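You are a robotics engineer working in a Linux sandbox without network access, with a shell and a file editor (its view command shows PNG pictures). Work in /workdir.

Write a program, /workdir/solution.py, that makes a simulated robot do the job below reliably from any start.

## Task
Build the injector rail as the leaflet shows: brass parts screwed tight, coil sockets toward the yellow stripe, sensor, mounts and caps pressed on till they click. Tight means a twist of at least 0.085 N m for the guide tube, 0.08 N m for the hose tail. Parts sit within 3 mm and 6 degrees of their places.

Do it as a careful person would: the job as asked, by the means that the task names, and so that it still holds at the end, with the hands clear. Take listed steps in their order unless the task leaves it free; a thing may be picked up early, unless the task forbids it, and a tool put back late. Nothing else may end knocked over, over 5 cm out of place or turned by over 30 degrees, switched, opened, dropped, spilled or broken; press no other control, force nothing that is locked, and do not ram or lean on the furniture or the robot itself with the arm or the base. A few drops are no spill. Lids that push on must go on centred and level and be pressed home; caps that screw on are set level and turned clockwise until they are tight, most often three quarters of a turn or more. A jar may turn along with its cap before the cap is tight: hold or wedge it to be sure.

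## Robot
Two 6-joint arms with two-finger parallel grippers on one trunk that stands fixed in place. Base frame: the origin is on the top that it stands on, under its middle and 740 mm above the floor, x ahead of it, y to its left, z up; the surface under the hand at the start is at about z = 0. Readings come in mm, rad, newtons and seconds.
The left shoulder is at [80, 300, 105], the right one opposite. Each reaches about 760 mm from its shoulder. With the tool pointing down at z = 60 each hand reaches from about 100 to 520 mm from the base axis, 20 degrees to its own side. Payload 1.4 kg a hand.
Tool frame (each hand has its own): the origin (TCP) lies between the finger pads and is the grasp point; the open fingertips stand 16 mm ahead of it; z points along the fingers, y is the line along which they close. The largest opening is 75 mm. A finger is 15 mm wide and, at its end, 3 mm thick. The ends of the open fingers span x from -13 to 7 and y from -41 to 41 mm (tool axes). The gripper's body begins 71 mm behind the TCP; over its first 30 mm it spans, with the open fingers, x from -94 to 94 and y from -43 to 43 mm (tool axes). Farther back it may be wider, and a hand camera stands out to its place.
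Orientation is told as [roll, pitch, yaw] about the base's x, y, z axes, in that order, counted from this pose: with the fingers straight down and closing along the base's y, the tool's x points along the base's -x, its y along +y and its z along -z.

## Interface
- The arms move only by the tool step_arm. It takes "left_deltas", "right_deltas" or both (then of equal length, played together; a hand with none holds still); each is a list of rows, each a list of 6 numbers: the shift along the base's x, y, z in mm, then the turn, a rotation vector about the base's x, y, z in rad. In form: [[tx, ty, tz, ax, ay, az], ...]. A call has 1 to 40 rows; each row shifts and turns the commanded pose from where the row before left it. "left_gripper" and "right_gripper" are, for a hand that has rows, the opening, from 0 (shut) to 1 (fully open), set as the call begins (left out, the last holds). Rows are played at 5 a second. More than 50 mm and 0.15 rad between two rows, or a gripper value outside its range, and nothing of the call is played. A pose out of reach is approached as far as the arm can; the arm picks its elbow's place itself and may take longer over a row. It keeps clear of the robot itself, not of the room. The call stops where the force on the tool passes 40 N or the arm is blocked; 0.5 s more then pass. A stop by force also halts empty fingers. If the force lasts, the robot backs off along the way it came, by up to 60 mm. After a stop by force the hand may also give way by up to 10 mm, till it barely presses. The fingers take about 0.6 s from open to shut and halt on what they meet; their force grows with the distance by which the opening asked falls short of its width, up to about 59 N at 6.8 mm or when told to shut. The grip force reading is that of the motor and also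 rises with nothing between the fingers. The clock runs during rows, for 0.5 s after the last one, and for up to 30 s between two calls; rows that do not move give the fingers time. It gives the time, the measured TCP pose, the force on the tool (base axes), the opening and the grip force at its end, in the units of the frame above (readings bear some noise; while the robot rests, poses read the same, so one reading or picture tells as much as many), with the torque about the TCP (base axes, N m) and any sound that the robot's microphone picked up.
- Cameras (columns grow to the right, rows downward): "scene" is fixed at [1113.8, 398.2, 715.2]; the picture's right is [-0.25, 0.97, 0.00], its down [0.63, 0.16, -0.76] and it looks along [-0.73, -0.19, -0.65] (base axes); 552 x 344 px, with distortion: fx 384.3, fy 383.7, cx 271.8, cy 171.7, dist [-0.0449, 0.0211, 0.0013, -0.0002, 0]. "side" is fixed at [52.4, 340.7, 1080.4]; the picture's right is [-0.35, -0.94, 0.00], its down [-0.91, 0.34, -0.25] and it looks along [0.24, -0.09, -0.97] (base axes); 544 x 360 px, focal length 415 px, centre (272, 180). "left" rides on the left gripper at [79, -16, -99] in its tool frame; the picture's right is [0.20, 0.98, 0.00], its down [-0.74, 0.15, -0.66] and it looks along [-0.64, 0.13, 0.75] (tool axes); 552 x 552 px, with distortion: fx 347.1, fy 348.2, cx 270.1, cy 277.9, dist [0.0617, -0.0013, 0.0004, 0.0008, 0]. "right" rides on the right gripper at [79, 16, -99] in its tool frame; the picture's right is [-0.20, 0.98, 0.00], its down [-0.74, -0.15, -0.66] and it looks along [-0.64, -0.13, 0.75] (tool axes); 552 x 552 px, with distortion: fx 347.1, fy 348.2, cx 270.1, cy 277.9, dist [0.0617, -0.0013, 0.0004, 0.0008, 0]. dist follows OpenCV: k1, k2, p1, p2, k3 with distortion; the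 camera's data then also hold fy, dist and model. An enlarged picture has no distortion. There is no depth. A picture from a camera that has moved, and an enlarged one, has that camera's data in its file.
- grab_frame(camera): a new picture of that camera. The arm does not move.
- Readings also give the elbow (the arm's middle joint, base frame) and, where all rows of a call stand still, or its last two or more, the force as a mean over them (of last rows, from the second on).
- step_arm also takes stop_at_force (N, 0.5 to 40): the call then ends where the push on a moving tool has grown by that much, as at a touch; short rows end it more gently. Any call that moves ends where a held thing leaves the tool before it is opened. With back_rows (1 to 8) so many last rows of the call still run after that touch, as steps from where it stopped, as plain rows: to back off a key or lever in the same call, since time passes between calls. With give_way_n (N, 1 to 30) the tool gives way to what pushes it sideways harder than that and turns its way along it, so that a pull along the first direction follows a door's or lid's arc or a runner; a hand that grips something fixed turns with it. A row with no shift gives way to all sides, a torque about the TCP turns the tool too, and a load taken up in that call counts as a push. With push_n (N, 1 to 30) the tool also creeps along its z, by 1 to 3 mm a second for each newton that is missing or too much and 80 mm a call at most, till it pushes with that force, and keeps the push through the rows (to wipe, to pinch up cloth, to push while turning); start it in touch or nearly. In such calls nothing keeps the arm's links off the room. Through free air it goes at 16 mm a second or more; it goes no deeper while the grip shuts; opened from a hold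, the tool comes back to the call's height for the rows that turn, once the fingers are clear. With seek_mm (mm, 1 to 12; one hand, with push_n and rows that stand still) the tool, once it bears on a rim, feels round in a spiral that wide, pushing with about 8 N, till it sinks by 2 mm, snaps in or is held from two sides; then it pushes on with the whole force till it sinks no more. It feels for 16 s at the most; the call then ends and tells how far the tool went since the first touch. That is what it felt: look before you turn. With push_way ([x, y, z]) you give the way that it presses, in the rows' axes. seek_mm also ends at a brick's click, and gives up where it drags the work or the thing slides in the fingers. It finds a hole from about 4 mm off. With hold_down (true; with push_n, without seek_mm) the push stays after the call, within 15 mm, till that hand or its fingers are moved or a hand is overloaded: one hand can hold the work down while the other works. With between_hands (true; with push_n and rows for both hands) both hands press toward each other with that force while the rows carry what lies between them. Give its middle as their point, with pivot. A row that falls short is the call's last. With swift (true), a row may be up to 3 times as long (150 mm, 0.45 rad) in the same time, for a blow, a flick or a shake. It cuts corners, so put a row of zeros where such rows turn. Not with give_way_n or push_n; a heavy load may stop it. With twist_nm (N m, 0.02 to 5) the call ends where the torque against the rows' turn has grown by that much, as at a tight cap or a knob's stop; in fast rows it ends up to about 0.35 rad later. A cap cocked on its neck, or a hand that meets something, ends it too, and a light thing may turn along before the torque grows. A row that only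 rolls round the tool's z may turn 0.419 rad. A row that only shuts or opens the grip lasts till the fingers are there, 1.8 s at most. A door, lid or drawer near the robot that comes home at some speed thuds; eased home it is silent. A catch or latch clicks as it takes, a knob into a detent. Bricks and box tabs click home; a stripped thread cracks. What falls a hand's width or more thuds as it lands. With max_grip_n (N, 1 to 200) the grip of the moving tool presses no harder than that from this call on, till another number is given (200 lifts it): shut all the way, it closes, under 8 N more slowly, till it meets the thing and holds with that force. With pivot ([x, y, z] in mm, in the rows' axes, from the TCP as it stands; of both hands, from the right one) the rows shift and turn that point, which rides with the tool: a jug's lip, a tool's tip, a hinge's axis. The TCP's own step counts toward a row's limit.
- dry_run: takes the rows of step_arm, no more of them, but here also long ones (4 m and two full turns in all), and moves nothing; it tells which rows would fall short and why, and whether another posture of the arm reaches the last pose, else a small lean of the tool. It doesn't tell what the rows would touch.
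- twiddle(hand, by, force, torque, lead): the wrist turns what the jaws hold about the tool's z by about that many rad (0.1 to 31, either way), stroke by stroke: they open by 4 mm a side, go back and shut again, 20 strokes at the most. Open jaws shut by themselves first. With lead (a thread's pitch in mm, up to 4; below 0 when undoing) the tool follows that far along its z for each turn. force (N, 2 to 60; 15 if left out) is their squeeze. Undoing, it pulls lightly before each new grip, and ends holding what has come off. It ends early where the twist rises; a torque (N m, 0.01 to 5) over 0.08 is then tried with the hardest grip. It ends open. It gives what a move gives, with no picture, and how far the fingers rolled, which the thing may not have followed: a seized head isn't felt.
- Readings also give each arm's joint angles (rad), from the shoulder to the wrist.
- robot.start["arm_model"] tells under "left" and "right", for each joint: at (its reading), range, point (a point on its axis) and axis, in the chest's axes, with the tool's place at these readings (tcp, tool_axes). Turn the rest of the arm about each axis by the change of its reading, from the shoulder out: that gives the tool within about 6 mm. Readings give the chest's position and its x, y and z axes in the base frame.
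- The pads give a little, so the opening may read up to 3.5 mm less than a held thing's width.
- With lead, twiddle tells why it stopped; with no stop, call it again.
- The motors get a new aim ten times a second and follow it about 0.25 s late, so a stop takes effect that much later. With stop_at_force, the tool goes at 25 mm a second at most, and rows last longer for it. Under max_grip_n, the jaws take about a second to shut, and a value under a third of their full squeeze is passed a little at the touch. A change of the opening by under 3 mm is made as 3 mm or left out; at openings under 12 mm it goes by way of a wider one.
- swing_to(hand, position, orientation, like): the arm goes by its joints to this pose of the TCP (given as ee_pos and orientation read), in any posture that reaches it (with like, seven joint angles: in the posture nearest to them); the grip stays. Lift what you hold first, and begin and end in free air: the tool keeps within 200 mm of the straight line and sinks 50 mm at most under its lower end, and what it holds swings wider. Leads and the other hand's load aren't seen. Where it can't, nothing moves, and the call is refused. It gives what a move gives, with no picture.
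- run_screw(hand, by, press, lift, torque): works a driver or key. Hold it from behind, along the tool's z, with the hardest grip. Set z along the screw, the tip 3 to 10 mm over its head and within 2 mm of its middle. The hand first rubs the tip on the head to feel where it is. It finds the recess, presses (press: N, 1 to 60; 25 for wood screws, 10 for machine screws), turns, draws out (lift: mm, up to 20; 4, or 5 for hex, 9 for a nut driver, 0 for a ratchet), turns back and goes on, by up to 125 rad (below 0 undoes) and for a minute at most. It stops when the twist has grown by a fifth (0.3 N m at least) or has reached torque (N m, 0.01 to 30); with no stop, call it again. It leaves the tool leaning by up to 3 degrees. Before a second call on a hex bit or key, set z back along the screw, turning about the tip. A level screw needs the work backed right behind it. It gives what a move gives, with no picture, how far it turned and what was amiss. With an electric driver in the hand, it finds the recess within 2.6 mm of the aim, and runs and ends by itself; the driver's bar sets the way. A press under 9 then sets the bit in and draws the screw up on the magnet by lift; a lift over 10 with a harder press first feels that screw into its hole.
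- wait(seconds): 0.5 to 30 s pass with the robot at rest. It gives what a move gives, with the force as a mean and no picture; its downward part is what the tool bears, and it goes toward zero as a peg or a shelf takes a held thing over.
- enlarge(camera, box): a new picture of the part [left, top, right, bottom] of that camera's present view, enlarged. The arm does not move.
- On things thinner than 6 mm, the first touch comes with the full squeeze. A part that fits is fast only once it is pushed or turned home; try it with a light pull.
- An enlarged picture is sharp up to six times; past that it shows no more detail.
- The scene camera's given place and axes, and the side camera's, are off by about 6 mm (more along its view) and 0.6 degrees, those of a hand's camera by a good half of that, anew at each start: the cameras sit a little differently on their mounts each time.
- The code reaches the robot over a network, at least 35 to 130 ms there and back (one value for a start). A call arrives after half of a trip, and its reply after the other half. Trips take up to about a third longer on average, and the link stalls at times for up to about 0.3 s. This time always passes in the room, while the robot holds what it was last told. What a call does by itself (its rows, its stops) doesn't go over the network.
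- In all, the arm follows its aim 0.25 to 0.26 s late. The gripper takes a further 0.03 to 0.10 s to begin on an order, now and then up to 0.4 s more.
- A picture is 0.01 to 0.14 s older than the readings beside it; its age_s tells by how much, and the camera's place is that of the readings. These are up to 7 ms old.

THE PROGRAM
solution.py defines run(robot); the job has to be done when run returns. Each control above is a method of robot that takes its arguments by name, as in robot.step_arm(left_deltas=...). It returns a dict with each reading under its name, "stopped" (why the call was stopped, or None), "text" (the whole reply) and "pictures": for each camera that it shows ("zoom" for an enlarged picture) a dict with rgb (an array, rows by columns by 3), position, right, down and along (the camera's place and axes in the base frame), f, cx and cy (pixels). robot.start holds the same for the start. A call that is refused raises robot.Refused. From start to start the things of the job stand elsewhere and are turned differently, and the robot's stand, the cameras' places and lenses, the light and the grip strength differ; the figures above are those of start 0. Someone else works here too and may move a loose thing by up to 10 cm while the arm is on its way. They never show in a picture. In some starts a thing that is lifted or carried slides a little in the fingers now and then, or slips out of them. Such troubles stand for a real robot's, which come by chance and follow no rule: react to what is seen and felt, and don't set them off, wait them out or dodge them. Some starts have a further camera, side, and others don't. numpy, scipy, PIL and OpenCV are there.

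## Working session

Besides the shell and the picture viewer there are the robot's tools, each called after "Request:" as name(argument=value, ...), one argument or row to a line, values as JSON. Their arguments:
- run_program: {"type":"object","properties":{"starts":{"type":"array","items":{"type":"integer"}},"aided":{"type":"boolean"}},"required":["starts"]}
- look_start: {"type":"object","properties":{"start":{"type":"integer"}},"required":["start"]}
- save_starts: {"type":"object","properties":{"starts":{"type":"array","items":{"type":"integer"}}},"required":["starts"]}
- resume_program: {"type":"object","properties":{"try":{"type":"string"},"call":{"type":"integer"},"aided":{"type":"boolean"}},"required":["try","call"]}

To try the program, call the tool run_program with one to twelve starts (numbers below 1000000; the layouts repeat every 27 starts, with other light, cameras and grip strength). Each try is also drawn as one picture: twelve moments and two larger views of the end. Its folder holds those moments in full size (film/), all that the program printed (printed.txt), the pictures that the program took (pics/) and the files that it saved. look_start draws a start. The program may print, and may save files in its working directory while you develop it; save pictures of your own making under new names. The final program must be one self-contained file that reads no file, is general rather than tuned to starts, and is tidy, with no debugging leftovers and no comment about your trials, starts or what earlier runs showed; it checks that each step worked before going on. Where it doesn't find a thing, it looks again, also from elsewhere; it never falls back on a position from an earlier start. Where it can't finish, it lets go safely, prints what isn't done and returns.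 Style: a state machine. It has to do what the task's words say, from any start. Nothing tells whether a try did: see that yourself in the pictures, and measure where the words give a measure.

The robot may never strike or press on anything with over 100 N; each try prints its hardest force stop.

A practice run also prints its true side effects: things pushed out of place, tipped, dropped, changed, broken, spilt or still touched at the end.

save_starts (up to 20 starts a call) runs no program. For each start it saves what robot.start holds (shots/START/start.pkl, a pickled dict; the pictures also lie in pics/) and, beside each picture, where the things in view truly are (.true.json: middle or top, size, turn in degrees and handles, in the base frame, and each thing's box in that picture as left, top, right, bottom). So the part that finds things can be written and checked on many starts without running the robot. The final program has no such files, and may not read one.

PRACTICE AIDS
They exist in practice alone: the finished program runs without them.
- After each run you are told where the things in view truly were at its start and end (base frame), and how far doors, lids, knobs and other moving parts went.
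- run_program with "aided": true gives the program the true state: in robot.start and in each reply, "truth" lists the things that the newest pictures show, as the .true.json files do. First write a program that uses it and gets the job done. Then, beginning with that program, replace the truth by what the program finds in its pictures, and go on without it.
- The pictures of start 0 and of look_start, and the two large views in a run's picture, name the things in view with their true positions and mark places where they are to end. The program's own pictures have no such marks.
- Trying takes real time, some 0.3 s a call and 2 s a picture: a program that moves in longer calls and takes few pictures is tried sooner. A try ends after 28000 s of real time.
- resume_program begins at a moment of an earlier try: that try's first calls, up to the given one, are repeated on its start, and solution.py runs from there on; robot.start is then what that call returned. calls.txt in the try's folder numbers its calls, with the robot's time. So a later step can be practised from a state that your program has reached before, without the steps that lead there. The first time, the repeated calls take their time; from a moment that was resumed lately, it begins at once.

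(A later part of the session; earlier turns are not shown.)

```bash
cd /workdir && cat src/j_job.py
```

```text
# ------------------------------------------------------------------- the job

MOST_EFFORT = 36
THREAD = 8 * math.pi
TIGHT_TWIST = 0.1
PROOF_TURN = 30 * DEG


class Job:
    """The state machine. Each state is a method that returns the next state."""

    def __init__(self, robot):
        self.robot, self.calibration = robot, Calibration(robot.start)
        self.arms = [Arm(robot, hand, self.calibration) for hand in HANDS]
        self.bench = Bench(self.calibration, self.arms)
        self.eyes = Eyes(self.bench)
        self.slot = self.part = self.planner = self.move = self.held = self.aimed = self.taken_at = None
        self.offset, self.reviews = np.eye(4), 0

    def run(self):
        state = self.start
        while state:
            try:
                state = state()
            except (Trouble, self.robot.Refused) as trouble:
                print("Trouble:", trouble)
                state = self.recover

    # Helpers

    def use(self, arm):
        for other in self.arms:
            if other is not arm and not other.parked:
                self.eyes.travel(other, park_posture(other.hand))
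                other.parked = True
        self.arm = arm or self.arm
        return arm

    def spend(self, effort):
        """Counts the work on the present slot, so that it can't go on for ever."""
        self.slot.effort += effort
        if self.slot.effort > MOST_EFFORT:
            raise Trouble("too many attempts at the " + self.slot.kind.name)

    def wake(self, arm):
        """Gets an arm ready that has not worked yet, and takes in what it sees."""
        arm.awake, bench, first = True, self.bench, not self.calibration.x.any()
        views = self.eyes.survey(self.use(arm))
        if first and not find_rail(views, self.calibration):
            arm.follow([arm.q, park_posture(arm.hand)])
            arm.parked = True
            return
        if first:
            bench.find_leaflet(views)
        else:
            for view in sorted(views, key=lambda view: -rail_marks_shown(view, self.calibration)):
                sight_rail(view, self.calibration)
        views += self.eyes.calibrate(arm)
        if first or bench.leaflet is None:
            bench.find_leaflet(views)
        if first or arm.calibrated:
            bench.update([bench.prepare(view) for view in views])

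    def carry(self, T):
        self.eyes.travel(self.arm, self.arm.solve(T, 0), load=load_balls(self.part.kind, self.held))
        self.must_hold()

    def must_hold(self):
        if abs(self.arm.width + 1 - 2 * self.part.kind.radius) > 4:
            raise Trouble("the %s is not held as it should be" % self.part.kind.name)

    def measure_hold(self, view=None):
        """Looks at how the part sits in the fingers. Gives how far that is from the plan, in mm and degrees."""
        held = self.eyes.held_part(self.arm, self.part.kind, self.held, view)
        self.held = self.held if held is None else held
        return norm((self.held - self.move.held)[:3, 3]), angle(self.held[:3, 2], self.move.held[:3, 2]) / DEG

    def tool_for(self, height=0.0):
        """The tool's pose that brings the held part to some height over its target."""
        spin = 0 if self.part.kind is COIL else heading(inv(self.held) @ self.move.held)
        return inv(self.offset) @ shift(z=height) @ self.move.target @ inv(self.held @ pose(rz(spin)))

    def foot(self):
        return (self.offset @ self.arm.pose @ self.held)[:3, 3]

    def sink(self):
        """Lowers the held part with a light push for as long as it goes down. Gives the height of its foot."""
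        height = self.foot()[2]
        for count in range(7):
            self.arm.push(3, rows=7)
            self.must_hold()
            before, height = height, self.foot()[2]
            if height < self.slot.rest or count and before - height < 0.6:
                break
        return height

    def upright(self, yaw, z):
        return pose(rz(yaw) @ DOWN, (*self.slot.pose[:2, 3], z))

    def postures_over(self, arm, z, width):
        """The yaws at which a tool can stand upright over the slot, as {yaw: posture}, clockwise in order."""
        space = Space(arm, self.bench.blocks(arm, [self.slot]), width)
        postures = {yaw: arm.solve(self.upright(yaw, z), 0.1) for yaw in np.arange(0, 360, 5) * DEG}
        free = [(yaw, q) for yaw, q in postures.items() if q is not None and space.room(q) > 0.5
                and arm.solve(self.upright(yaw, z + 30), 0.02) is not None]
        return dict(sorted(free, key=lambda pair: -pair[1][5]))

    def free_yaws(self, z, width):
        """Chooses the arm to work on the part in the slot. Gives its postures over it."""
        options = {arm: self.postures_over(arm, z, width) for arm in self.arms if arm.calibrated}
        arm = max(options, key=lambda arm: min(len(options[arm]), 12) + 0.5 * (arm is self.arm))
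        if not options[arm]:
            raise Trouble("no room over the " + self.slot.kind.name)
        return options[self.use(arm)]

    def come_down(self, yaw, z, width):
        arm, T = self.arm, self.upright(yaw, z)
        self.eyes.travel(arm, arm.solve(shift(z=30) @ T, 0), width)
        arm.settle(shift(z=30) @ T, 2.0, tries=2)
        arm.slide(T, 8)
        arm.settle(T, 1.0, tries=3)

    def arc(self, first, last, z):
        yaws = np.linspace(first, last, math.ceil(abs(last - first) / 0.135) + 2)[1:]
        return [self.arm.aim_at(self.upright(yaw, z)) for yaw in yaws]

    def stroke(self, first, sweep, z, width, pushing=False, **options):
        """Grips the part in the slot, turns it clockwise, lets go and turns back. Gives the turn and any stop."""
        arm = self.arm
        arm.settle(self.upright(first, z), 1.0, tries=3)
        arm.grip(0)
        if arm.width < 2 * self.slot.kind.radius - 5:
            raise Trouble("the fingers missed the " + self.slot.kind.name)
        aims = self.arc(first, first - sweep, z)
        stopped = arm.push(2, aims, **options) if pushing else arm.play(aims, **options)
        turned = sweep / 2 + wrap(first - sweep / 2 - heading(arm.pose[:3, :3] @ DOWN))
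        arm.grip(width)
        arm.play(self.arc(first - turned, first, z))
        return turned, stopped

    # States

    def start(self):
        for arm in self.arms:
            arm.follow([arm.q, np.array([arm.q[0], -0.1, 1.45, 1.45, 0, 0])], 0)
        self.arms[1].follow([self.arms[1].q, park_posture("right")])
        self.arms[1].parked = True
        return self.get_bearings

    def get_bearings(self):
        if any(arm.calibrated for arm in self.arms):
            return self.choose_slot
        asleep = [arm for arm in self.arms if not arm.awake]
        if not asleep:
            print("The rail was not found.")
            return self.finish
        self.wake(asleep[0])
        return self.get_bearings

    def choose_slot(self):
        for self.slot in self.bench.slots:
            slot = self.slot
            if not slot.done and slot.effort <= MOST_EFFORT and (slot.needs is None or slot.needs.done):
                return self.check if slot.filled else self.find
        return self.review if self.reviews < 1 else self.finish

    def find(self):
        parts = [part for part in self.bench.parts if part.kind is self.slot.kind and part.setbacks < 4]
        if not parts:
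            return self.search
        self.spend(0.3)
        part = max(parts, key=lambda part: 3 * min(part.score, 0.5) - part.setbacks - norm(part.centre) / 2000)
        arm = self.use(min((arm for arm in self.arms if arm.calibrated),
                           key=lambda arm: norm(arm.shoulder - part.centre) - 200 * (arm is self.arm)))
        part.setbacks += 1
        self.eyes.go_to_see(arm, part.centre, self.slot.viewpoints)
        self.bench.update([self.eyes.look(arm)[0]])
        self.part = self.eyes.loose_part(arm, next(
            (other for other in self.bench.parts if other.kind is part.kind and overlap(other, part)), part))
        return self.plan if self.part else self.find

    def search(self):
        self.spend(8)
        bench, kind = self.bench, self.slot.kind
        bench.parts = [part for part in bench.parts if part.kind.paint != kind.paint]
        for arm in sorted(self.arms, key=lambda arm: arm is not self.arm):
            if not arm.awake:
                self.wake(arm)
            elif arm.calibrated:
                bench.update([bench.prepare(view) for view in self.eyes.survey(self.use(arm))])
            if any(part.kind is kind and part.score > 0.42 for part in bench.parts):
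                return self.find
        for x, y in RINGS if kind.radius < 11 else ():
            bench.enter(Part(kind, next(iter(kind.stances)), shift(x, y, 4), 0.42))
        return self.find

    def plan(self):
        self.spend(0.5)
        ready = [arm for arm in self.arms if arm.calibrated]
        groups = [ready] + [self.arms] * any(not arm.awake for arm in self.arms)
        for daring, group in itertools.product((False, True), groups):
            self.planner = Planner(self.bench, group, self.part, self.slot, daring)
            self.move = self.planner.next_move()
            if self.move:
                return self.approach
        self.part.setbacks += 1
        raise Trouble("no way to take the " + self.part.kind.name)

    def approach(self):
        arm, grasp, part = self.move.arm, self.move.grasp, self.part
        if not arm.awake:
            self.wake(arm)
            part.setbacks = 0
            return self.find
        for T in (part.place @ grasp.tool, self.move.goal):
            if guard_room(arm.solve(T, 0), arm.hand) < 60 and not arm.is_allowed(arm.solve(T, 0)):
                self.bench.barred_poses.append(T)
                return self.plan
        self.aimed, out = part.place @ grasp.tool, part.place[:3, :3] @ grasp.way
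        self.eyes.travel(self.use(arm), arm.solve(shift(*PICK_HOVER * out) @ self.aimed, 0), self.move.opening)
        self.part, self.aimed = self.eyes.loose_part(arm, part), None
        if self.part is None:
            return self.find
        place = self.part.place if directed(part.kind, part.stance) else pose(part.place[:3, :3], self.part.place[:3, 3])
        if (self.part.stance != part.stance or abs(heading(inv(part.place) @ place)) > 20 * DEG
                or not self.planner.still_suits(self.move, place)):
            return self.plan
        self.aimed = self.taken_at = place @ grasp.tool
        return self.pick

    def pick(self):
        arm, T, grasp = self.arm, self.taken_at, self.move.grasp
        out = (T @ inv(grasp.tool))[:3, :3] @ grasp.way
        arm.slide(shift(*(PICK_HOVER - 10) * out) @ T)
        arm.settle(shift(*(PICK_HOVER - 10) * out) @ T, 2.0, tries=2)
        arm.slide(T, 8)
        if arm.settle(T, 1.0, tries=3) > 3 and arm.settle(T, 1.5, tries=4) > 6:
            raise Trouble("the hand didn't get to the " + self.part.kind.name)
        self.held, self.offset = centred(inv(arm.pose) @ self.part.pose), np.eye(4)
        arm.grip(0)
        self.bench.forget(self.part)
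        self.must_hold()
        arm.slide(shift(*PICK_HOVER * out) @ T, 10)
        self.must_hold()
        self.measure_hold()
        return self.aim

    def aim(self):
        move = self.planner.amend(self.move, self.held)
        if move is None:
            raise Trouble("the %s sits badly in the fingers" % self.part.kind.name)
        self.move, self.aimed = move, move.goal
        return self.align if move.into else self.set_down

    def set_down(self):
        arm, move, self.offset = self.arm, self.move, np.eye(4)
        self.carry(self.tool_for(PICK_HOVER))
        mm, degrees = self.measure_hold()
        if mm > 2.5 or degrees > 3:
            self.spend(1)
            return self.aim
        arm.slide(self.tool_for(6), 10)
        arm.slide(self.tool_for(), 3)
        arm.settle(self.tool_for(), 1.0, tries=2)
        arm.grip(release_width(self.part.kind, move))
        self.bench.enter(move.result)
        self.part, self.held, self.aimed = move.result, None, None
        arm.rise(PICK_HOVER)
        return self.plan if move.grasp.way is UP else self.find

    def align(self):
        arm, slot, kind = self.arm, self.slot, self.slot.kind
        entry = slot.entry - slot.pose[2, 3]
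        self.carry(self.tool_for(entry + 2 * SEAT_HOVER + 4))
        arm.slide(self.tool_for(entry + SEAT_HOVER), 6)
        for _ in range(4):
            self.must_hold()
            view, rail = self.eyes.look(arm, [(kind.model, arm.pose @ self.held)])
            self.offset = self.offset if rail is None else inv(rail.pose) @ inv(view.camera)
            mm, degrees = self.measure_hold(None if kind is COIL else view)
            if mm > 5 or degrees > 6:
                self.spend(1)
                arm.rise(15)
                return self.aim
            miss = norm(self.foot()[:2] - slot.pose[:2, 3])
            arm.slide(self.tool_for(entry + SEAT_HOVER - 3), 4)
            arm.settle(self.tool_for(entry + SEAT_HOVER - 3), 0.5, self.held[:3, 3], 5)
            if miss < 2.5:
                break
        self.must_hold()
        return self.insert

    def insert(self):
        arm, slot = self.arm, self.slot
        stuck, arm.snapped = max(slot.rest + 1.5, min(slot.entry - 3, slot.rest + 4)), False
        if self.sink() > stuck:
            arm.push(6, rows=3, seek_mm=4)
            if self.sink() > stuck + 1.5:
                arm.rise(slot.entry + SEAT_HOVER - self.foot()[2])
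                self.spend(4)
                return self.align
        slot.filled, slot.fast, slot.seen = True, arm.snapped, shift(z=slot.rest - slot.pose[2, 3]) @ slot.pose
        return self.let_go

    def let_go(self):
        arm = self.arm
        arm.slide(arm.pose, 5)
        arm.grip(2 * self.slot.kind.radius + LET_GO)
        self.held = self.aimed = None
        arm.rise(45)
        return self.check

    def check(self):
        slot = self.slot
        self.spend(1)
        seen = self.eyes.seated_part(self.arm, slot) if norm(self.arm.pose[:3, 3] - slot.pose[:3, 3]) < 120 else None
        for _ in range(2):
            if seen is None:
                self.eyes.go_to_see(self.arm, slot.pose[:3, 3] + 10 * UP, slot.viewpoints)
                seen = self.eyes.seated_part(self.arm, slot)
        if seen is None:
            slot.filled = False
            raise Trouble("the %s is not in its place" % slot.kind.name)
        slot.seen, d = seen, gap(slot.pose, seen)
        if slot.fastening == "screw" and not (slot.fast and d[2] < 2):
            return self.screw
        if slot.fastening == "press" and not (slot.fast and d[2] < 3):
            return self.press
        if slot.kind is COIL and abs(d[5]) > 2.5 * DEG:
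            return self.turn_coil
        slot.done = True
        return self.choose_slot

    def screw(self):
        slot, kind = self.slot, self.slot.kind
        self.spend(5)
        width, z = 2 * kind.radius + 11, slot.pose[2, 3] + kind.grips[-1] + PAD + 3
        yaws = list(self.free_yaws(z, width))
        runs = [list(run) for _, run in itertools.groupby(enumerate(yaws), lambda p: round(p[1] / 5 / DEG + p[0]) % 72)]
        run = max(runs, key=len)
        first, sweep, left = run[0][1], (len(run) - 1) * 5 * DEG, THREAD + 0.3
        self.come_down(first, z, width)
        for count in range(math.ceil(THREAD / max(sweep, 1.0)) + 6):
            turned, stopped = self.stroke(first, min(sweep, left), z, width, count == 0, twist_nm=TIGHT_TWIST)
            left -= turned
            if stopped or left < 0.2:
                before = self.eyes.seated_part(self.arm, slot)
                self.stroke(first, PROOF_TURN, z, width)
                after = self.eyes.seated_part(self.arm, slot)
                slot.fast = (before is not None and after is not None
                             and abs(wrap(6 * (heading(after) - heading(before)))) < 6 * 12 * DEG)
                if slot.fast:
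                    break
                left = max(left - PROOF_TURN, 1.6)
        self.arm.rise(40)
        return self.check

    def press(self):
        arm, slot = self.arm, self.slot
        self.spend(5)
        z = slot.seen[2, 3] + slot.kind.length + 16 + 4
        postures = self.free_yaws(z, 0)
        self.come_down(min(postures, key=lambda yaw: abs(postures[yaw][5]) + abs(postures[yaw][5] - arm.q[5])), z, 0)
        arm.snapped = False
        for force in (5, 11, 17, 23, 29):
            if arm.push(force, rows=4) or arm.snapped:
                break
        slot.fast = arm.snapped or force == 29
        arm.rise(35)
        return self.check

    def turn_coil(self):
        slot = self.slot
        self.spend(3)
        width, z = 2 * COIL.radius + LET_GO, slot.seen[2, 3] + COIL.grips[-1] + PAD
        postures, error = self.free_yaws(z, width), wrap(heading(slot.seen) - heading(slot.pose))
        yaw = min(postures, key=lambda yaw: abs(math.sin(yaw - error)) + 0.01 * abs(postures[yaw][5]))
        self.come_down(yaw, z, width)
        self.arm.grip(0)
        error += wrap(yaw - heading(self.arm.pose[:3, :3] @ DOWN))
        self.arm.play(self.arc(yaw, yaw - error, z))
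        self.arm.grip(width)
        self.arm.rise(45)
        return self.check

    def recover(self):
        arm = self.arm
        if self.slot is not None:
            self.slot.effort += 2
        if self.aimed is not None:
            self.bench.failed_poses.append(self.aimed)
        try:
            if self.held is not None and arm.width > 4:
                if norm((arm.pose - self.taken_at)[:3, 3]) > PICK_HOVER + 15:
                    arm.rise(20)
                    self.carry(shift(z=PICK_HOVER) @ self.taken_at)
                arm.slide(self.taken_at, 6)
        except (Trouble, self.robot.Refused) as trouble:
            print("Trouble:", trouble)
        if self.held is not None:
            self.bench.enter(self.part)
        self.held = self.aimed = None
        try:
            arm.grip(min(arm.width + 12, FULL_WIDTH))
            if arm.pose[2, 3] < 130:
                arm.rise(45)
        except (Trouble, self.robot.Refused) as trouble:
            print("Trouble:", trouble)
        return self.get_bearings

    def review(self):
        self.reviews += 1
        for slot in self.bench.slots:
            if slot.done and slot.kind is COIL:
                slot.done, slot.effort = False, MOST_EFFORT / 2
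        return self.choose_slot

    def finish(self):
        for slot in self.bench.slots:
            if not slot.done:
                print("Not done: the %s at %+d mm along the rail" % (slot.kind.name, slot.pose[1, 3]))
        try:
            self.use(None)
        except (Trouble, self.robot.Refused) as trouble:
            print("Trouble:", trouble)


def run(robot):
    Job(robot).run()
```

```bash
cd /workdir && cat src/a_geo.py src/b_models.py src/b_parts.py
```

```text
import itertools
import math

import cv2
import numpy as np
from scipy.spatial import ConvexHull

DEG = math.pi / 180
UP = np.array([0.0, 0.0, 1.0])
HANDS = ("left", "right")


# ------------------------------------------------------------------ geometry

def rx(a):
    c, s = math.cos(a), math.sin(a)
    return np.array([[1, 0, 0], [0, c, -s], [0, s, c]])


def ry(a):
    c, s = math.cos(a), math.sin(a)
    return np.array([[c, 0, s], [0, 1, 0], [-s, 0, c]])


def rz(a):
    c, s = math.cos(a), math.sin(a)
    return np.array([[c, -s, 0], [s, c, 0], [0, 0, 1]])


def turn(vector):
    return cv2.Rodrigues(np.asarray(vector, float))[0]


def turn_vector(R):
    axis = np.array([R[2, 1] - R[1, 2], R[0, 2] - R[2, 0], R[1, 0] - R[0, 1]]) / 2
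    sine, cosine = math.sqrt(axis @ axis), (R[0, 0] + R[1, 1] + R[2, 2] - 1) / 2
    if sine < 1e-4:
        return axis if cosine > 0 else cv2.Rodrigues(np.ascontiguousarray(R))[0].ravel()
    return axis * math.atan2(sine, cosine) / sine


def pose(R=None, p=(0, 0, 0)):
    T = np.eye(4)
    T[:3, 3] = p
    if R is not None:
        T[:3, :3] = R
    return T


def shift(x=0.0, y=0.0, z=0.0):
    return pose(p=(x, y, z))


def flat(x, y, yaw):
    return pose(rz(yaw), (x, y, 0))


def heading(T):
    return math.atan2(T[1, 0], T[0, 0])


def inv(T):
    return pose(T[:3, :3].T, -T[:3, :3].T @ T[:3, 3])


def apply(T, points):
    return np.asarray(points, float) @ T[:3, :3].T + T[:3, 3]


def small(d):
    """The pose that shifts by d[:3] and turns by d[3:]."""
    return pose(turn(d[3:]), d[:3])


def gap(A, B):
    """The six numbers d with A @ small(d) = B."""
    D = inv(A) @ B
    return np.concatenate([D[:3, 3], turn_vector(D[:3, :3])])


def between(A, B, mm, rad):
    """Even steps from one pose to another, none longer than given."""
    d = gap(A, B)
    n = max(1, math.ceil(max(norm(d[:3]) / mm, norm(d[3:]) / rad)))
    return [A @ small(d * (i + 1) / n) for i in range(n)]


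def adjoint(T):
    """Carries a small motion in the frame T over to the frame that T is given in."""
    A = np.zeros((6, 6))
    A[:3, :3] = A[3:, 3:] = T[:3, :3]
    A[:3, 3:] = np.cross(T[:3, 3], T[:3, :3].T).T
    return A


def spread(mm, degrees):
    """The covariance of a pose from its standard deviations."""
    return np.diag(np.concatenate([np.ones(3) * mm, np.ones(3) * degrees * DEG]) ** 2)


def norm(v):
    return float(np.linalg.norm(v))


def angle(a, b):
    return math.acos(np.clip(np.dot(a, b) / norm(a) / norm(b), -1, 1))


def wrap(a):
    return (a + math.pi) % (2 * math.pi) - math.pi


# ---------------------------------------------------------------- kinematics

DOWN = np.diag([-1.0, 1.0, -1.0])
SIDE = {"left": 1, "right": -1}
UPPER_ARM, FOREARM, FOREARM_BEND, WRIST_LINK = 264.0, 252.24, 0.2402, 74.0
WRIST_TO_TCP = np.array([44.0, 0.0, 166.3])
JOINT_LOW = np.array([-2.58, -1.536, 0.035, -1.536, -1.536, -2.059])
JOINT_HIGH = np.array([2.58, 2.059, 3.054, 1.536, 1.536, 2.059])


def arm_base(hand):
    return np.array([60.0, 300.0 * SIDE[hand], 105.0])


def skeleton(q, hand):
    """Shoulder, elbow, wrist pitch and wrist yaw joints, and the tool's pose."""
    c, s = math.cos(q[0]), math.sin(q[0])
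    pitch = q[1] + q[2] + q[3]
    r, z, joints = 20.0, 105.0, []
    for length, a in ((0, 0), (UPPER_ARM, q[1]), (FOREARM, q[1] + q[2] - FOREARM_BEND), (WRIST_LINK, pitch)):
        r, z = r + length * math.sin(a), z + length * math.cos(a)
        joints.append((60 + r * c, 300 * SIDE[hand] + r * s, z))
    R = rz(q[0]) @ ry(pitch) @ rx(-q[4]) @ rz(-q[5])
    return joints, pose(R, R @ WRIST_TO_TCP + joints[3])


def forward(q, hand):
    return skeleton(q, hand)[1]


def inverse(T, hand):
    """The joint angles for a tool pose, elbow up, or None beyond the arm's length."""
    R = T[:3, :3]
    wrist = T[:3, 3] - R @ WRIST_TO_TCP - arm_base(hand)
    swing = math.atan2(wrist[1], wrist[0])
    A = rz(-swing) @ R
    yaw = math.asin(min(1.0, max(-1.0, A[1, 2])))
    pitch = math.atan2(A[0, 2], A[2, 2]) % (2 * math.pi)
    B = (ry(pitch) @ rx(-yaw)).T @ A
    r = math.hypot(wrist[0], wrist[1]) - 20 - WRIST_LINK * math.sin(pitch)
    z = wrist[2] - WRIST_LINK * math.cos(pitch)
    c = (r * r + z * z - UPPER_ARM ** 2 - FOREARM ** 2) / (2 * UPPER_ARM * FOREARM)
    if abs(c) > 1:
        return None
    bend = math.acos(c)
    shoulder = math.atan2(r, z) - math.atan2(FOREARM * math.sin(bend), UPPER_ARM + FOREARM * c)
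    elbow = bend + FOREARM_BEND
    return np.array([swing, shoulder, elbow, pitch - shoulder - elbow, yaw, -math.atan2(B[1, 0], B[0, 0])])


def joint_room(q):
    """How far the joint nearest to its end still is from it."""
    if q is None:
        return -1.0
    return min((q - JOINT_LOW).min(), (JOINT_HIGH - q).min(), q[2] - FOREARM_BEND - 0.1)


def read_pose(reading, hand):
    roll, pitch, yaw = reading[hand + "_orientation"]
    return pose(rz(yaw) @ ry(pitch) @ rx(roll) @ DOWN, reading[hand + "_ee_pos"])


# -------------------------------------------------------------------- models

class Model:
    """A rigid thing made of convex solids, each given as (paint, corner points)."""

    def __init__(self, solids, spacing=2.0):
        self.paints = np.array([paint for paint, _ in solids])
        self.corners = [np.array(points, float) for _, points in solids]
        self.points = np.concatenate(self.corners)
        self.centres = np.array([(p.min(0) + p.max(0)) / 2 for p in self.corners])
        self.radii = np.array([np.linalg.norm(p - c, axis=1).max() for p, c in zip(self.corners, self.centres)])
        planes, samples = [], []
        for k, points in enumerate(self.corners):
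            hull = ConvexHull(points)
            planes.append(np.unique(hull.equations.round(5), axis=0))
            for face, others in enumerate(hull.neighbors):
                for j, other in enumerate(others):
                    one, two = hull.equations[face], hull.equations[other]
                    if other > face and one[:3] @ two[:3] < 0.9999:
                        a, b = points[np.delete(hull.simplices[face], j)]
                        n = max(1, round(norm(b - a) / spacing))
                        rest = np.concatenate([(b - a) / norm(b - a), one, two, [k, norm(b - a) / n]])
                        samples += [np.concatenate([a + (b - a) * (i + 0.5) / n, rest]) for i in range(n)]
        most = max(map(len, planes))
        self.planes = np.array([np.concatenate([p, p[[0] * (most - len(p))]]) for p in planes])
        self.samples = np.array(samples)

    def outline(self, eye):
        """Points on the solids' outlines as seen from eye: place, tangent, outward way, solid, length."""
        s, eye = self.samples, np.append(eye, 1)
        s = s[(s[:, 6:10] @ eye > 0) != (s[:, 10:14] @ eye > 0)]
        return s[:, :3], s[:, 3:6], s[:, 6:9] + s[:, 10:13], s[:, 14].astype(int), s[:, 15]

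    def hit(self, eye, rays):
        """For rays of unit length: the distance to the first solid met, and which that is."""
        to = self.centres - eye
        along = rays @ to.T
        ray, solid = np.nonzero((to * to).sum(1) - along ** 2 < self.radii ** 2)
        slope = np.einsum("nfk,nk->nf", self.planes[solid, :, :3], rays[ray])
        t = -(self.planes @ np.append(eye, 1))[solid] / np.where(np.abs(slope) < 1e-9, 1e-9, slope)
        enter = np.where(slope <= -1e-9, t, -np.inf).max(1, initial=-np.inf)
        leave = np.where(slope > -1e-9, t, np.inf).min(1, initial=np.inf)
        met = (enter < leave) & (enter > 0)
        table = np.full(along.shape, np.inf)
        table[ray[met], solid[met]] = enter[met]
        return table.min(1), table.argmin(1)


def box(paint, x, y, z):
    return paint, list(itertools.product(x, y, z))


def lathe(paint, profile, x=0.0, y=0.0, sides=32):
    """A solid about an upright axis, from (height, radius) pairs."""
    around = np.arange(sides) * 2 * math.pi / sides
    return paint, [(x + r * math.cos(a), y + r * math.sin(a), z) for z, r in profile for a in around]


def rod(paint, r, z0, z1, x=0.0, y=0.0, sides=32):
    return lathe(paint, [(z0, r), (z1, r)], x, y, sides)


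def hole(paint, r, z, x=0.0, y=0.0):
    return rod(paint, r, z - 0.05, z + 0.05, x, y)


SEAT_X, SEAT_YS, END_Y, PEG_X = 10.5, (-63.0, -21.0, 21.0, 63.0), 104.0, -30.0
RAIL = Model(
    [box("blue", (-49.3, 49.3), (-149.4, 149.4), (0, 12)),
     box("yellow", (-47.7, -35.5), (-85.1, 85.1), (11.9, 12.1)),
     box("steel", (-9.2, 30.2), (-120.5, 120.5), (12, 36.8)),
     rod("steel", 8, 36.8, 44.8, SEAT_X, END_Y), hole("black", 4.3, 44.8, SEAT_X, END_Y),
     rod("steel", 10.3, 36.8, 49.6, SEAT_X, -END_Y), hole("black", 4.3, 49.6, SEAT_X, -END_Y)]
    + [box("steel", (-42.1, -9.2), (y - 12.5, y + 12.5), (12, 24.6)) for y in (-END_Y, END_Y)]
    + [rod("steel", 8.5, 36.8, 44.9, SEAT_X, y) for y in SEAT_YS]
    + [hole("black", 6.5, 44.9, SEAT_X, y) for y in SEAT_YS]
    + [rod("steel", 3, 24.6, 33.5, PEG_X, y, sides=12) for y in (-END_Y, END_Y)]
    + [box("unsure", (-1, 22), (s * 120.5, s * 137), (12, 29)) for s in (1, -1)]
    + [box("unsure", (-33, -9), (y - 4, y + 4), (18, 26)) for y in SEAT_YS], spacing=5.0)

RINGS = [(-40.0, -280.0 + 38.5 * i) for i in range(-2, 3)]
HOLDER = Model([box("unsure", (-55, -25), (-385, -175), (0, 4))] + [rod("unsure", 11, 4, 12, x, y, 12) for x, y in RINGS])
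LEAFLET = Model([("unsure", [(x, y, z) for y in (-215, 215) for x, z in ((0, 0), (145, 262), (195, 0))])], spacing=500)

FINGER = [("black", [(x, y, z) for z, back, thick in part for x in (back, 4.8) for y in (0, thick)])
          for part in ([(16, -4.8, 2.5), (-12, -30, 6)], [(-12, -30, 6), (-49, -64, 20.5), (-57, -64, 20.5)])]
FINGER += [box("black", (-88, -50), (0, 21), (-57, -42)), box("black", (-93, 5), (-30, 22), (-66, -54))]
PALM = [box("black", (-93, 5), (-48, 48), (-80, -57)), rod("black", 30, -170, -78, -44, sides=12)]


def hand_solids(width):
    """The corner points of the hand's solids in the tool frame."""
    fingers = [(np.array(p) + [0, width / 2, 0]) * [1, s, 1] for s in (1, -1) for _, p in FINGER]
    return fingers + [np.array(p, float) for _, p in PALM]


def nut(z0, z1):
    """The brass parts' hexagon, with a flat toward +x."""
    paint, points = rod("brass", 13.3, z0, z1, sides=6)
    return paint, np.array(points) @ rz(30 * DEG).T


TILTS = {"upright": 0, "lying": 90, "inverted": 180}


class Kind:
    """A sort of part. Its frame has the origin in its foot and z along its axis.

    radius and body: the radius and the ends of the section that the fingers take; grips: the best heights on it;
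    stances: how it can rest, with the tilt of its axis.
    """

    def __init__(self, name, paint, solids, radius, body, grips, stances):
        self.name, self.paint, self.model = name, paint, Model(solids)
        self.radius, self.body, self.grips = radius, body, grips
        self.length = self.model.points[:, 2].max()
        self.stances = {}
        for stance, tilt in stances.items():
            T = pose(ry(tilt * DEG)) @ shift(z=-self.length / 2)
            self.stances[stance] = shift(z=-apply(T, self.model.points)[:, 2].min()) @ T


PLUNGER = Kind("plunger", "steel",
               [lathe("steel", [(2.4, 6), (25, 6), (25.8, 5.2)]), rod("red", 5.9, 0, 2.4), hole("shine", 5.2, 25.8)],
               6, (0, 25.8), (19, 22), {"upright": 0, "lying": 90, "inverted": 180})
TUBE = Kind("guide tube", "brass",
            [nut(0, 11.8), lathe("brass", [(11.8, 8.5), (38.8, 8.5), (40.2, 7.1)]),
             lathe("brass", [(40.2, 3.5), (47.2, 3.5), (48, 2.7)])],
            8.5, (11.8, 39.5), (30, 33), {"lying": 97.3, "upright": 0})
TAIL = Kind("hose tail", "brass", [nut(0, 14.3), lathe("brass", [(14.3, 5.3), (22, 6.3), (33, 6.3), (40, 5)])],
            6.3, (14.3, 39), (29, 32), {"lying": 104, "upright": 0})
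SENSOR = Kind("sensor", "green",
              [lathe("brass", [(0, 3.3), (0.7, 4), (10.8, 4)]), rod("green", 9, 10.8, 29.3),
               rod("black", 6.5, 29.3, 37)],
              9, (10.8, 29.3), (22,), {"lying": 90, "inverted": 180})
MOUNT = Kind("mount", "blue",
             [lathe("blue", [(0, 10), (14, 10), (15, 9)]), rod("steel", 8.9, 15, 15.8), rod("steel", 2.4, 15.8, 25)],
             10, (0, 15.8), (11, 14), {"lying": 90, "upright": 0})
COIL = Kind("coil", "orange",
            [rod("steel", 15, 0, 1.6), rod("orange", 14.9, 1.6, 25.2), rod("steel", 15, 25.2, 26.8),
             hole("orange", 8.7, 26.8), box("black", (12, 27), (-7.8, 7.8), (10.2, 23))],
            15, (0, 26.8), (20, 23), {"upright": 0})
CAP = Kind("cap", "black", [lathe("black", [(0, 11.5), (14, 11.5), (15, 10.5)])],
           11.5, (0, 15), (11.5, 14), {"upright": 0, "lying": 90})
KINDS = (PLUNGER, TUBE, TAIL, SENSOR, MOUNT, COIL, CAP)


class Slot:
    """A part's place on the rail, with the height of its foot when home, set on loosely, and meeting its seat."""

    def __init__(self, kind, x, y, home, rest, entry, fastening=None, needs=None):
        self.kind, self.rest, self.entry, self.fastening, self.needs = kind, rest, entry, fastening, needs
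        self.pose = self.seen = pose(rz(math.pi), (x, y, home))
        self.filled = self.fast = self.done = False
        self.effort, self.viewpoints = 0, []


def assembly():
    """The slots, in the leaflet's order."""
    plungers = [Slot(PLUNGER, SEAT_X, y, 38, 38, 45) for y in SEAT_YS]
    tubes = [Slot(TUBE, SEAT_X, y, 38, 42, 64, "screw", under) for y, under in zip(SEAT_YS, plungers)]
    fittings = [Slot(MOUNT, PEG_X, y, 26, 27.5, 34, "press") for y in (-END_Y, END_Y)]
    fittings += [Slot(SENSOR, SEAT_X, -END_Y, 40, 42, 50, "press"), Slot(TAIL, SEAT_X, END_Y, 38, 42, 45, "screw")]
    coils = [Slot(COIL, SEAT_X, y, 50, 50, 86, None, under) for y, under in zip(SEAT_YS, tubes)]
    caps = [Slot(CAP, SEAT_X, y, 78, 79.5, 86, "press", under) for y, under in zip(SEAT_YS, coils)]
    return plungers + tubes + fittings + coils + caps
```

```bash
cd /workdir && cat src/g_bench.py src/i_eyes.py src/f_arm.py
```

```text
# --------------------------------------------------------------------- bench

BENCH_HALF_WIDTH = 520.0
FLOORS = {"brass": 0.1, "blue": 0.12, "green": 0.1, "orange": 0.04, "black": 0.25, "steel": 0.012}
LEAST_SCORE = {"brass": 0.4, "blue": 0.4, "green": 0.35, "orange": 0.35, "black": 0.45, "steel": 0.3}


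class Bench:
    """What is known to be where, in the rail's frame."""

    def __init__(self, calibration, arms):
        self.calibration, self.arms = calibration, arms
        self.slots, self.parts, self.leaflet = assembly(), [], None
        self.failed_poses, self.barred_poses = [], []

    def fitted(self, without=()):
        return [(slot.kind.model, slot.seen) for slot in self.slots if slot.filled and slot not in without]

    def fixtures(self, without=()):
        return [(RAIL, np.eye(4)), (HOLDER, np.eye(4)), *self.fitted(without)]

    def robot_blocks(self):
        stand = self.calibration.stand()
        uprights = MAST + [(*arm_base(hand)[:2], 48, 140) for hand in HANDS]
        return [block(stand, (x, x), (y, y), (0, top), radius) for x, y, radius, top in uprights]

    def parked_balls(self, arm):
        q = park_posture(arm.hand)
        balls = np.concatenate([link_balls(q, arm.hand), [(*apply(forward(q, arm.hand), (-20, 0, -70)), 110)]])
        return np.column_stack([apply(arm.base, balls[:, :3]), balls[:, 3]])

    def tall_blocks(self, arm):
        """The robot with its other arm parked, the leaflet and the neighbours' benches."""
        blocks = self.robot_blocks()
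        for other in self.arms:
            if other is not arm:
                blocks += [pillar(x, y, r, z + r, z - r) for x, y, z, r in self.parked_balls(other)]
        if self.leaflet is None:
            blocks.append(block(np.eye(4), (170, 500), (-330, 330), (0, 280)))
        else:
            blocks.append(block(self.leaflet @ pose(ry(27 * DEG)), (-3, 40), (-218, 218), (0, 300)))
            blocks.append(block(self.leaflet, (75, 200), (-218, 218), (0, 150)))
            blocks.append(block(self.leaflet, (30, 200), (-218, 218), (0, 60)))
        for side in (1, -1):
            beyond = sorted((side * BENCH_HALF_WIDTH, side * 1200))
            blocks += [block(np.eye(4), (-150, 0), beyond, (0, 90)), block(np.eye(4), (0, 500), beyond, (0, 290))]
        return blocks

    def blocks(self, arm, without=()):
        things = self.fixtures(without) + [(part.kind.model, part.pose) for part in self.parts if part not in without]
        return self.tall_blocks(arm) + [b for model, T in things for b in blocks_of(model, T)]

    def prepare(self, view):
        """Gives a view its camera's pose, and marks where it shows the open table."""
        view.camera = self.calibration.camera(view)
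        things = [(RAIL, np.eye(4)), *self.fitted()] + ([] if self.leaflet is None else [(LEAFLET, self.leaflet)])
        solids = [apply(T, corners) for model, T in things for corners in model.corners]
        for T, half, radius in self.robot_blocks():
            solids.append(apply(inv(T), rod("", radius, -half[2], half[2], sides=12)[1]))
        view.open = view.valid & ~view.cover(solids, inv(view.camera), round(view.f / 170))
        return view

    def find_leaflet(self, views):
        self.leaflet = None
        self.leaflet = Plan([self.prepare(view) for view in views]).leaflet()

    def wanted(self, paint):
        """The kinds of some paint of which parts are still loose."""
        return [kind for kind in KINDS
                if kind.paint == paint and any(slot.kind is kind and not slot.filled for slot in self.slots)]

    def within_reach(self, point):
        return (abs(point[1]) < BENCH_HALF_WIDTH - 15 and apply(inv(self.calibration.stand()), point)[0] > -50
                and min(norm(point - arm.shoulder) for arm in self.arms) < 820)

    def detect(self, views):
        """The parts that some views show."""
        plan, found = Plan(views), []
        for paint, floor in FLOORS.items():
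            points = [np.array([x, y, 0.0]) for x, y in plan.peaks(paint, floor)] if self.wanted(paint) else []
            for point in list(filter(self.within_reach, points))[:40]:
                taken = any(norm(part.centre[:2] - point[:2]) < part.kind.radius + 11 for part in found)
                on_holder = distances(blocks_of(HOLDER, np.eye(4)), point[None])[0] < 5
                if taken or on_holder and paint in ("steel", "black"):
                    continue
                part = identify(views, point, self.wanted(paint))
                if part and part.score > LEAST_SCORE[paint] and not any(overlap(part, other) for other in found):
                    found.append(part)
        return found

    def update(self, views):
        """Takes in what some views show: parts that have come, moved or gone. Nearer views count for more."""
        found = self.detect(views)
        for known in list(self.parts):
            if known.kind not in self.wanted(known.kind.paint):
                self.forget(known)
            elif not any(part.kind is known.kind and overlap(known, part) for part in found):
                again = identify(views, known.place[:3, 3], [known.kind])
                if again and again.score < 0.45 * known.score and again.seen_from < known.seen_from + 130:
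                    self.forget(known)
        for part in found:
            if all(part.seen_from < known.seen_from + 130 if part.kind is known.kind else part.score > known.score
                   for known in self.parts if overlap(known, part)):
                self.enter(part)

    def enter(self, part):
        """Notes a part in place of those that were thought to be there."""
        for known in self.parts:
            if overlap(known, part):
                self.forget(known)
                part.setbacks = max(part.setbacks, known.setbacks * (known.kind is part.kind))
        self.parts.append(part)

    def forget(self, part):
        self.parts = [other for other in self.parts if other is not part]

    def free_spots(self, arms, toward, without):
        """A few places on the table with room around them, in easy reach of some arms, the best first."""
        points = np.array([(x, y, 2.0) for x in range(-240, 241, 20) for y in range(-420, 421, 20)])
        plates = [block(arm.base @ shift(*arm_base(arm.hand)[:2]), (-40, 40), (-105, 105), (0, 4)) for arm in self.arms]
        room = distances(self.blocks(arms[0], without), points)
        score = np.minimum(room, 85) - np.linalg.norm(points[:, :2] - toward[:2], axis=1) / 14
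        score -= np.maximum(150 - distances(self.tall_blocks(arms[0]), points + 140 * UP), 0) * 0.5
        score[(room < 35) | (distances(plates, points) < 30)] = -np.inf
        for arm in arms:
            reach = np.linalg.norm(points[:, :2] - arm.shoulder[:2], axis=1)
            score -= np.maximum(np.abs(reach - 310) - 70, 0) * 0.7
        spots = []
        while len(spots) < 7 and score.max() > -100:
            spots.append(points[score.argmax(), :2])
            score[np.linalg.norm(points[:, :2] - spots[-1], axis=1) < 75] = -np.inf
        return spots


def overlap(a, b):
    """Whether two parts would stand in each other's room."""
    if norm(a.centre[:2] - b.centre[:2]) > 55:
        return False
    a, b = sorted((a, b), key=lambda part: part.kind.length)
    room = distances(blocks_of(b.kind.model, b.pose), np.array([(*a.centre[:2], b.centre[2])]))[0]
    return room < a.kind.radius + (3 if a.kind is PLUNGER and b.kind is not PLUNGER else -3)


# ------------------------------------------------------------------- looking

BLANKET = block(np.eye(4), (-900, 900), (-900, 900), (0, 30))
SURVEY_SWINGS = {"left": np.arange(-1.0, 1.9, 0.4), "right": np.arange(1.0, -1.1, -0.4)}
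HELD_SPREAD = spread((1.0, 0.5, 0.8), (0.7, 1.5, 1.0))
SLIPPED_SPREAD = spread((4.0, 0.7, 5.0), (1.0, 12.0, 2.0))


def survey_posture(hand, swing):
    return np.array([swing, -0.1, 1.45, 1.45, -0.45 * SIDE[hand], 1.57 * SIDE[hand]])


def park_posture(hand):
    return np.array([0.5 * SIDE[hand], -0.6, 1.9, 1.45, 0, 0])


class Eyes:
    """Takes the hand cameras where they can see, and measures things in their pictures."""

    def __init__(self, bench):
        self.bench, self.calibration = bench, bench.calibration

    def try_travel(self, arm, q, width=None, load=()):
        space = Space(arm, self.bench.blocks(arm) + [BLANKET], max(arm.width, width or 0), load)
        route = None if q is None else space.route(arm.q, q)
        if route:
            arm.parked = False
            arm.follow(route, width)
        return bool(route)

    def travel(self, arm, q, width=None, load=()):
        if not self.try_travel(arm, q, width, load):
            raise Trouble("no clear way for the arm")

    def view(self, arm, picture, masked=True):
        view = View(picture, arm.hand, arm.read_q, arm.width, arm.table)
        if masked:
            view.hide_hand(self.calibration.mount(arm.hand), 4)
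        view.camera = self.calibration.camera(view)
        return view

    def zoom(self, arm, point, span, masked=True):
        """An enlarged view of a ball around a point."""
        lens = arm.robot.start["pictures"][arm.hand]
        place = apply(inv(arm.pose @ self.calibration.mount(arm.hand)), point)
        size = np.array(lens["rgb"].shape[1::-1])
        half = int(np.clip(span * lens["f"] / place[2], size[0] / 11, size.min() / 2))
        centre = np.clip(place[:2] / place[2] * lens["f"] + [lens["cx"], lens["cy"]], half, size - half).astype(int)
        return self.view(arm, arm.picture([int(x) for x in (*(centre - half), *(centre + half))]), masked)

    def look(self, arm, others=()):
        """A view of the bench, and the rail's fit in it if it shows. others: (model, pose) of more things."""
        view = self.view(arm, arm.picture())
        things = [(model, inv(view.camera) @ T) for model, T in [*self.bench.fitted(), *others]]
        fit = sight_rail(view, self.calibration, things)
        return self.bench.prepare(view), fit

    def viewpoints(self, arm, point, ranges):
        """Postures that show a point in the free half of the picture: (posture, angle from above, range)."""
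        blocks, mount = self.bench.blocks(arm), self.calibration.mount(arm.hand)
        space, tall = Space(arm, blocks + [BLANKET], arm.width), self.bench.tall_blocks(arm)
        out = math.atan2(*(point - arm.shoulder)[1::-1])
        for tilt, lean, roll, distance in itertools.product((-20, -5, 10, 25, 40), (0, 22, -22, 44, -44),
                                                            (0, 35, -35, 70, -70, 105, -105), ranges):
            R = rz(out) @ ry(-tilt * DEG) @ rx(lean * DEG) @ rz(roll * DEG) @ DOWN
            ray = R @ mount[:3, :3] @ [0, -0.33, 0.944]
            q = arm.solve(pose(R, point - ray * distance - R @ mount[:3, 3]), 0.08) if ray[2] < -0.5 else None
            sight = point - np.outer(np.arange(30, distance, 20), ray)
            if q is not None and distances(tall, sight).min() > 15 and space.room(q) > 18:
                yield q, math.acos(-ray[2]), distance

    def go_to_see(self, arm, point, used):
        """Takes the camera near a point, a little aslant from above, unlike the postures in a list; adds to that."""
        def cost(option):
            q, slant, distance = option
            sameness = sum(max(0.0, 1 - norm(q - other)) for other in used)
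            return abs(slant - 32 * DEG) * 4 + distance / 120 + norm(q - arm.q) / 2 + sameness * 6
        for ranges in ((210, 270), (340, 420, 500)):
            for q, _, _ in sorted(self.viewpoints(arm, point, ranges), key=cost)[:3]:
                if self.try_travel(arm, q):
                    used.append(q)
                    return
        raise Trouble("no place to look from")

    def survey(self, arm):
        """Views of the table all around an arm, from high up."""
        shots, swings = [], SURVEY_SWINGS[arm.hand]
        for swing in swings if abs(arm.q[0] - swings[0]) < abs(arm.q[0] - swings[-1]) else swings[::-1]:
            q = survey_posture(arm.hand, swing)
            if not self.calibration.x.any():
                arm.parked = False
                arm.follow([arm.q, q], 0)
            elif not self.try_travel(arm, q, 0):
                continue
            shots.append((arm.picture(), arm.read_q, arm.width))
        shots = shots or [(arm.picture(), arm.read_q, arm.width)]
        if arm.table is None:
            arm.table = table_colour([picture for picture, _, _ in shots])
        views = [View(picture, arm.hand, q, width, arm.table) for picture, q, width in shots]
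        for view in views:
            view.hide_hand(self.calibration.mount(arm.hand), 6)
        return views

    def calibrate(self, arm, count=9):
        """Looks at the rail from postures that differ as much as they can. Gives the views."""
        options = [q for y in (-70, 70) for q, slant, _ in self.viewpoints(arm, np.array([0, y, 20]), (200, 290, 380))]
        chosen, views, fits = [arm.q], [], 0
        while options and len(chosen) <= count:
            chosen.append(max(options, key=lambda q: min(norm((q - c) * [1, 1, 1, 1, 1, 0.6]) for c in chosen)))
        todo = chosen[1:]
        while todo:
            q = todo.pop(int(np.argmin([norm(q - arm.q) for q in todo])))
            if self.try_travel(arm, q):
                view, fit = self.look(arm)
                views.append(view)
                fits += fit is not None
        arm.calibrated = fits >= 4
        return views

    def loose_part(self, arm, part):
        """Looks closely at where a part should be, and notes what is there. Gives that if it is of the same kind."""
        view = self.zoom(arm, part.centre, 52)
        others = [(model, inv(view.camera) @ T) for model, T in self.bench.fixtures()]
        found = recognise(view, part, self.bench.wanted(part.kind.paint), others)
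        self.bench.forget(part)
        if found:
            found.setbacks = part.setbacks
            self.bench.enter(found)
        return found if found and found.kind is part.kind else None

    def held_part(self, arm, kind, held, view=None):
        """Measures a part's pose in the tool's frame, from where it should be; None if it isn't seen there."""
        if view is None:
            view = self.zoom(arm, apply(arm.pose @ held, (0, 0, kind.length / 2)), 36, masked=False)
        view.valid, to_camera, A = view.inside, inv(self.calibration.mount(arm.hand)), adjoint(inv(held))
        hand = [(Model([("unsure", corners) for corners in hand_solids(2 * kind.radius)], spacing=500), to_camera)]
        fits = [Fit(view, kind.model, to_camera @ held, A @ covariance @ A.T, reach * view.f / 130, hand)
                for covariance, reach in ((HELD_SPREAD, 2.0), (SLIPPED_SPREAD, 7.0))]
        fit = fits[1] if fits[1].support > fits[0].support + 0.08 else fits[0]
        return inv(to_camera) @ fit.pose if fit.support > 0.35 else None

    def seated_part(self, arm, slot):
        """Measures the pose of the part in a slot from where the hand is; None if it isn't seen there."""
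        view, rail = self.look(arm)
        camera = view.camera if rail is None else inv(rail.pose)
        if slot.kind in (COIL, PLUNGER):
            view = self.zoom(arm, apply(slot.pose, (0, 0, 15)), 45)
        things = [(model, inv(camera) @ T) for model, T in self.bench.fixtures([slot])]
        yaws = range(0, 60, 12) if slot.fastening == "screw" else range(-24, 25, 12) if slot.kind is COIL else [0]
        reach = view.f / norm(slot.pose[:3, 3] - camera[:3, 3])
        guesses = [inv(camera) @ slot.pose @ pose(rz(yaw * DEG), (0, 0, z)) for z in range(0, 12, 2) for yaw in yaws]
        fits = [Fit(view, slot.kind.model, T, spread((0.6, 0.6, 2), (2, 2, 8)), 2 * reach, things)
                for T in sorted(guesses, key=lambda T: agreement(view, slot.kind.model, T, things))[-3:]]
        fit = max(fits, key=lambda fit: fit.support)
        return camera @ fit.pose if fit.support > 0.45 and fit.length > 12 else None


# ---------------------------------------------------------------------- arms

FULL_WIDTH = 75.0
GIVE = 1.3  # mm by which the arm yields to a newton


class Trouble(Exception):
    """A step did not work out."""


class Arm:
    """Moves one arm. Poses and postures are true ones, as far as the calibration knows them."""

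    def __init__(self, robot, hand, calibration):
        self.robot, self.hand, self.calibration = robot, hand, calibration
        self.reading = robot.start
        self.command = read_pose(self.reading, hand)
        self.table = None
        self.awake = self.calibrated = self.parked = self.snapped = False

    @property
    def read_q(self):
        q = inverse(read_pose(self.reading, self.hand), self.hand)
        if joint_room(q) > -0.1:
            return q
        j, s = self.reading[self.hand + "_joint angles"], SIDE[self.hand]
        return np.array([-s * j[0], j[1], j[3], j[4], s * (j[5] - math.pi / 2), s * j[6]])

    @property
    def q(self):
        return self.read_q + self.calibration.joint_error(self.hand, self.read_q)

    @property
    def base(self):
        return self.calibration.base(self.hand)

    @property
    def shoulder(self):
        return apply(self.base, arm_base(self.hand))

    @property
    def pose(self):
        return self.base @ forward(self.q, self.hand)

    @property
    def width(self):
        return self.reading[self.hand + "_gripper_width"]

    def to_read(self, q):
        return q - self.calibration.joint_error(self.hand, q)

    def room_at(self, q):
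        return -1.0 if q is None else min(joint_room(self.to_read(q)), joint_room(q) + 0.03)

    def solve(self, T, margin=0.05):
        q = inverse(inv(self.base) @ T, self.hand)
        return q if self.room_at(q) > margin else None

    def aim(self, q):
        return forward(np.clip(self.to_read(q), JOINT_LOW + 0.012, JOINT_HIGH - 0.012), self.hand)

    def note(self, reading, trust):
        """Takes in a reply. The command is drawn toward the measured pose by some share, or more when far off."""
        self.reading = reading
        self.snapped |= "snap" in reading["text"] or "click" in reading["text"]
        d = gap(self.command, read_pose(reading, self.hand))
        if reading.get("stopped") or "out of reach" in reading["text"]:
            trust = 1.0
        elif trust:
            trust = max(trust, 1 - 3.5 / (norm(d[:3]) + 1e-9))
        self.command = self.command @ small(trust * d)

    def rows(self, aims):
        return [[float(x) for x in (*(B - A)[:3, 3], *turn_vector(B[:3, :3] @ A[:3, :3].T))]
                for A, B in zip([self.command, *aims], aims)]

    def play(self, aims, width=None, trust=0.25, **options):
        """Plays poses, given as the readings would have them. Gives the reason for a stop, if there was one."""
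        if width is not None:
            options[self.hand + "_gripper"] = float(np.clip(width / FULL_WIDTH, 0, 1))
        while aims:
            aims = [T for A, B in zip([self.command, *aims], aims) for T in between(A, B, 45, 0.145)]
            reading = self.robot.step_arm(**{self.hand + "_deltas": self.rows(aims[:40])}, **options)
            self.command, aims = aims[:40][-1], aims[40:]
            self.note(reading, trust)
            if reading.get("stopped") or aims and "would meet" in reading["text"]:
                return reading.get("stopped") or "it would meet the robot"
        return None

    def is_allowed(self, q):
        """Asks the robot whether it would let the arm into a posture."""
        aims = [self.aim(step) for step in np.linspace(self.q, q, 7)[1:]]
        return "no clear posture" not in self.robot.dry_run(**{self.hand + "_deltas": self.rows(aims)})["text"]

    def follow(self, route, width=None):
        """Goes through some postures, gently at the start and at the end."""
        route = [self.q, *route[1:]]
        dense = [a + (b - a) * s for a, b in zip(route, route[1:]) for s in np.linspace(0, 1, 30)]
        aims = [self.aim(q) for q in dense]
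        steps = [gap(A, B) for A, B in zip(aims, aims[1:])]
        rows = np.cumsum([0] + [max(norm(d[:3]) / 36, norm(d[3:]) / 0.115) + 1e-6 for d in steps])
        n = math.ceil(rows[-1]) + 1
        pace = np.cumsum([min(1.0, (i + 1) / 2, (n - i) / 2) for i in range(n)])
        at = pace / pace[-1] * rows[-1]
        postures = np.column_stack([np.interp(at, rows, column) for column in np.transpose(dense)])
        aims = [self.aim(q) for q in postures]
        stopped = self.play(aims + aims[-1:], width)
        if stopped:
            raise Trouble("the arm was stopped: " + stopped)

    def aim_at(self, T):
        q = inverse(inv(self.base) @ T, self.hand)
        if q is None:
            raise Trouble("a pose is out of reach")
        return self.aim(q)

    def slide(self, T, step=12.0, width=None):
        """Goes straight to a pose."""
        stopped = self.play(between(self.command, self.aim_at(T), step, 0.008 * step), width)
        if stopped:
            raise Trouble("the arm was stopped: " + stopped)

    def settle(self, T, tolerance, point=(0, 0, 12), tries=6):
        """Corrects until a point of the tool is that near to its place; along the tool twice that will do."""
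        for attempt in range(tries + 1):
            miss = (apply(self.pose, point) - apply(T, point)) @ T[:3, :3]
            if norm(miss * [1, 1, 0.5]) < tolerance * (1 + 0.08 * attempt) or attempt == tries:
                return norm(miss)
            self.command = self.command @ small(0.3 * gap(self.command, read_pose(self.reading, self.hand)))
            self.slide(T, 6)

    def push(self, force, aims=None, rows=5, **options):
        """Pushes straight down. The command then lies beyond the tool by as much as the arm yields."""
        way = (self.aim_at(shift(z=-5) @ self.pose) - self.aim_at(self.pose))[:3, 3]
        way /= norm(way)
        stopped = self.play(aims or [self.command] * rows, trust=1.0, push_n=force, push_way=way.tolist(), **options)
        borne = np.clip(-way @ self.reading[self.hand + "_contact_force"], 0, 40)
        self.command = shift(*way * GIVE * borne * (not stopped)) @ self.command
        return stopped

    def grip(self, width):
        self.play([self.command], width, 0.0)

    def rise(self, height, width=None):
        """Goes straight up, by less where the arm's reach ends."""
        for share in (1.0, 0.6, 0.3):
            T = shift(z=height * share) @ self.pose
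            if self.solve(T, 0) is not None:
                self.slide(T, 10, width)
                self.settle(T, 4.0, tries=2)
                break

    def picture(self, box=None):
        if box is None:
            return self.robot.grab_frame(camera=self.hand)["pictures"][self.hand]
        return self.robot.enlarge(camera=self.hand, box=box)["pictures"]["zoom"]
```

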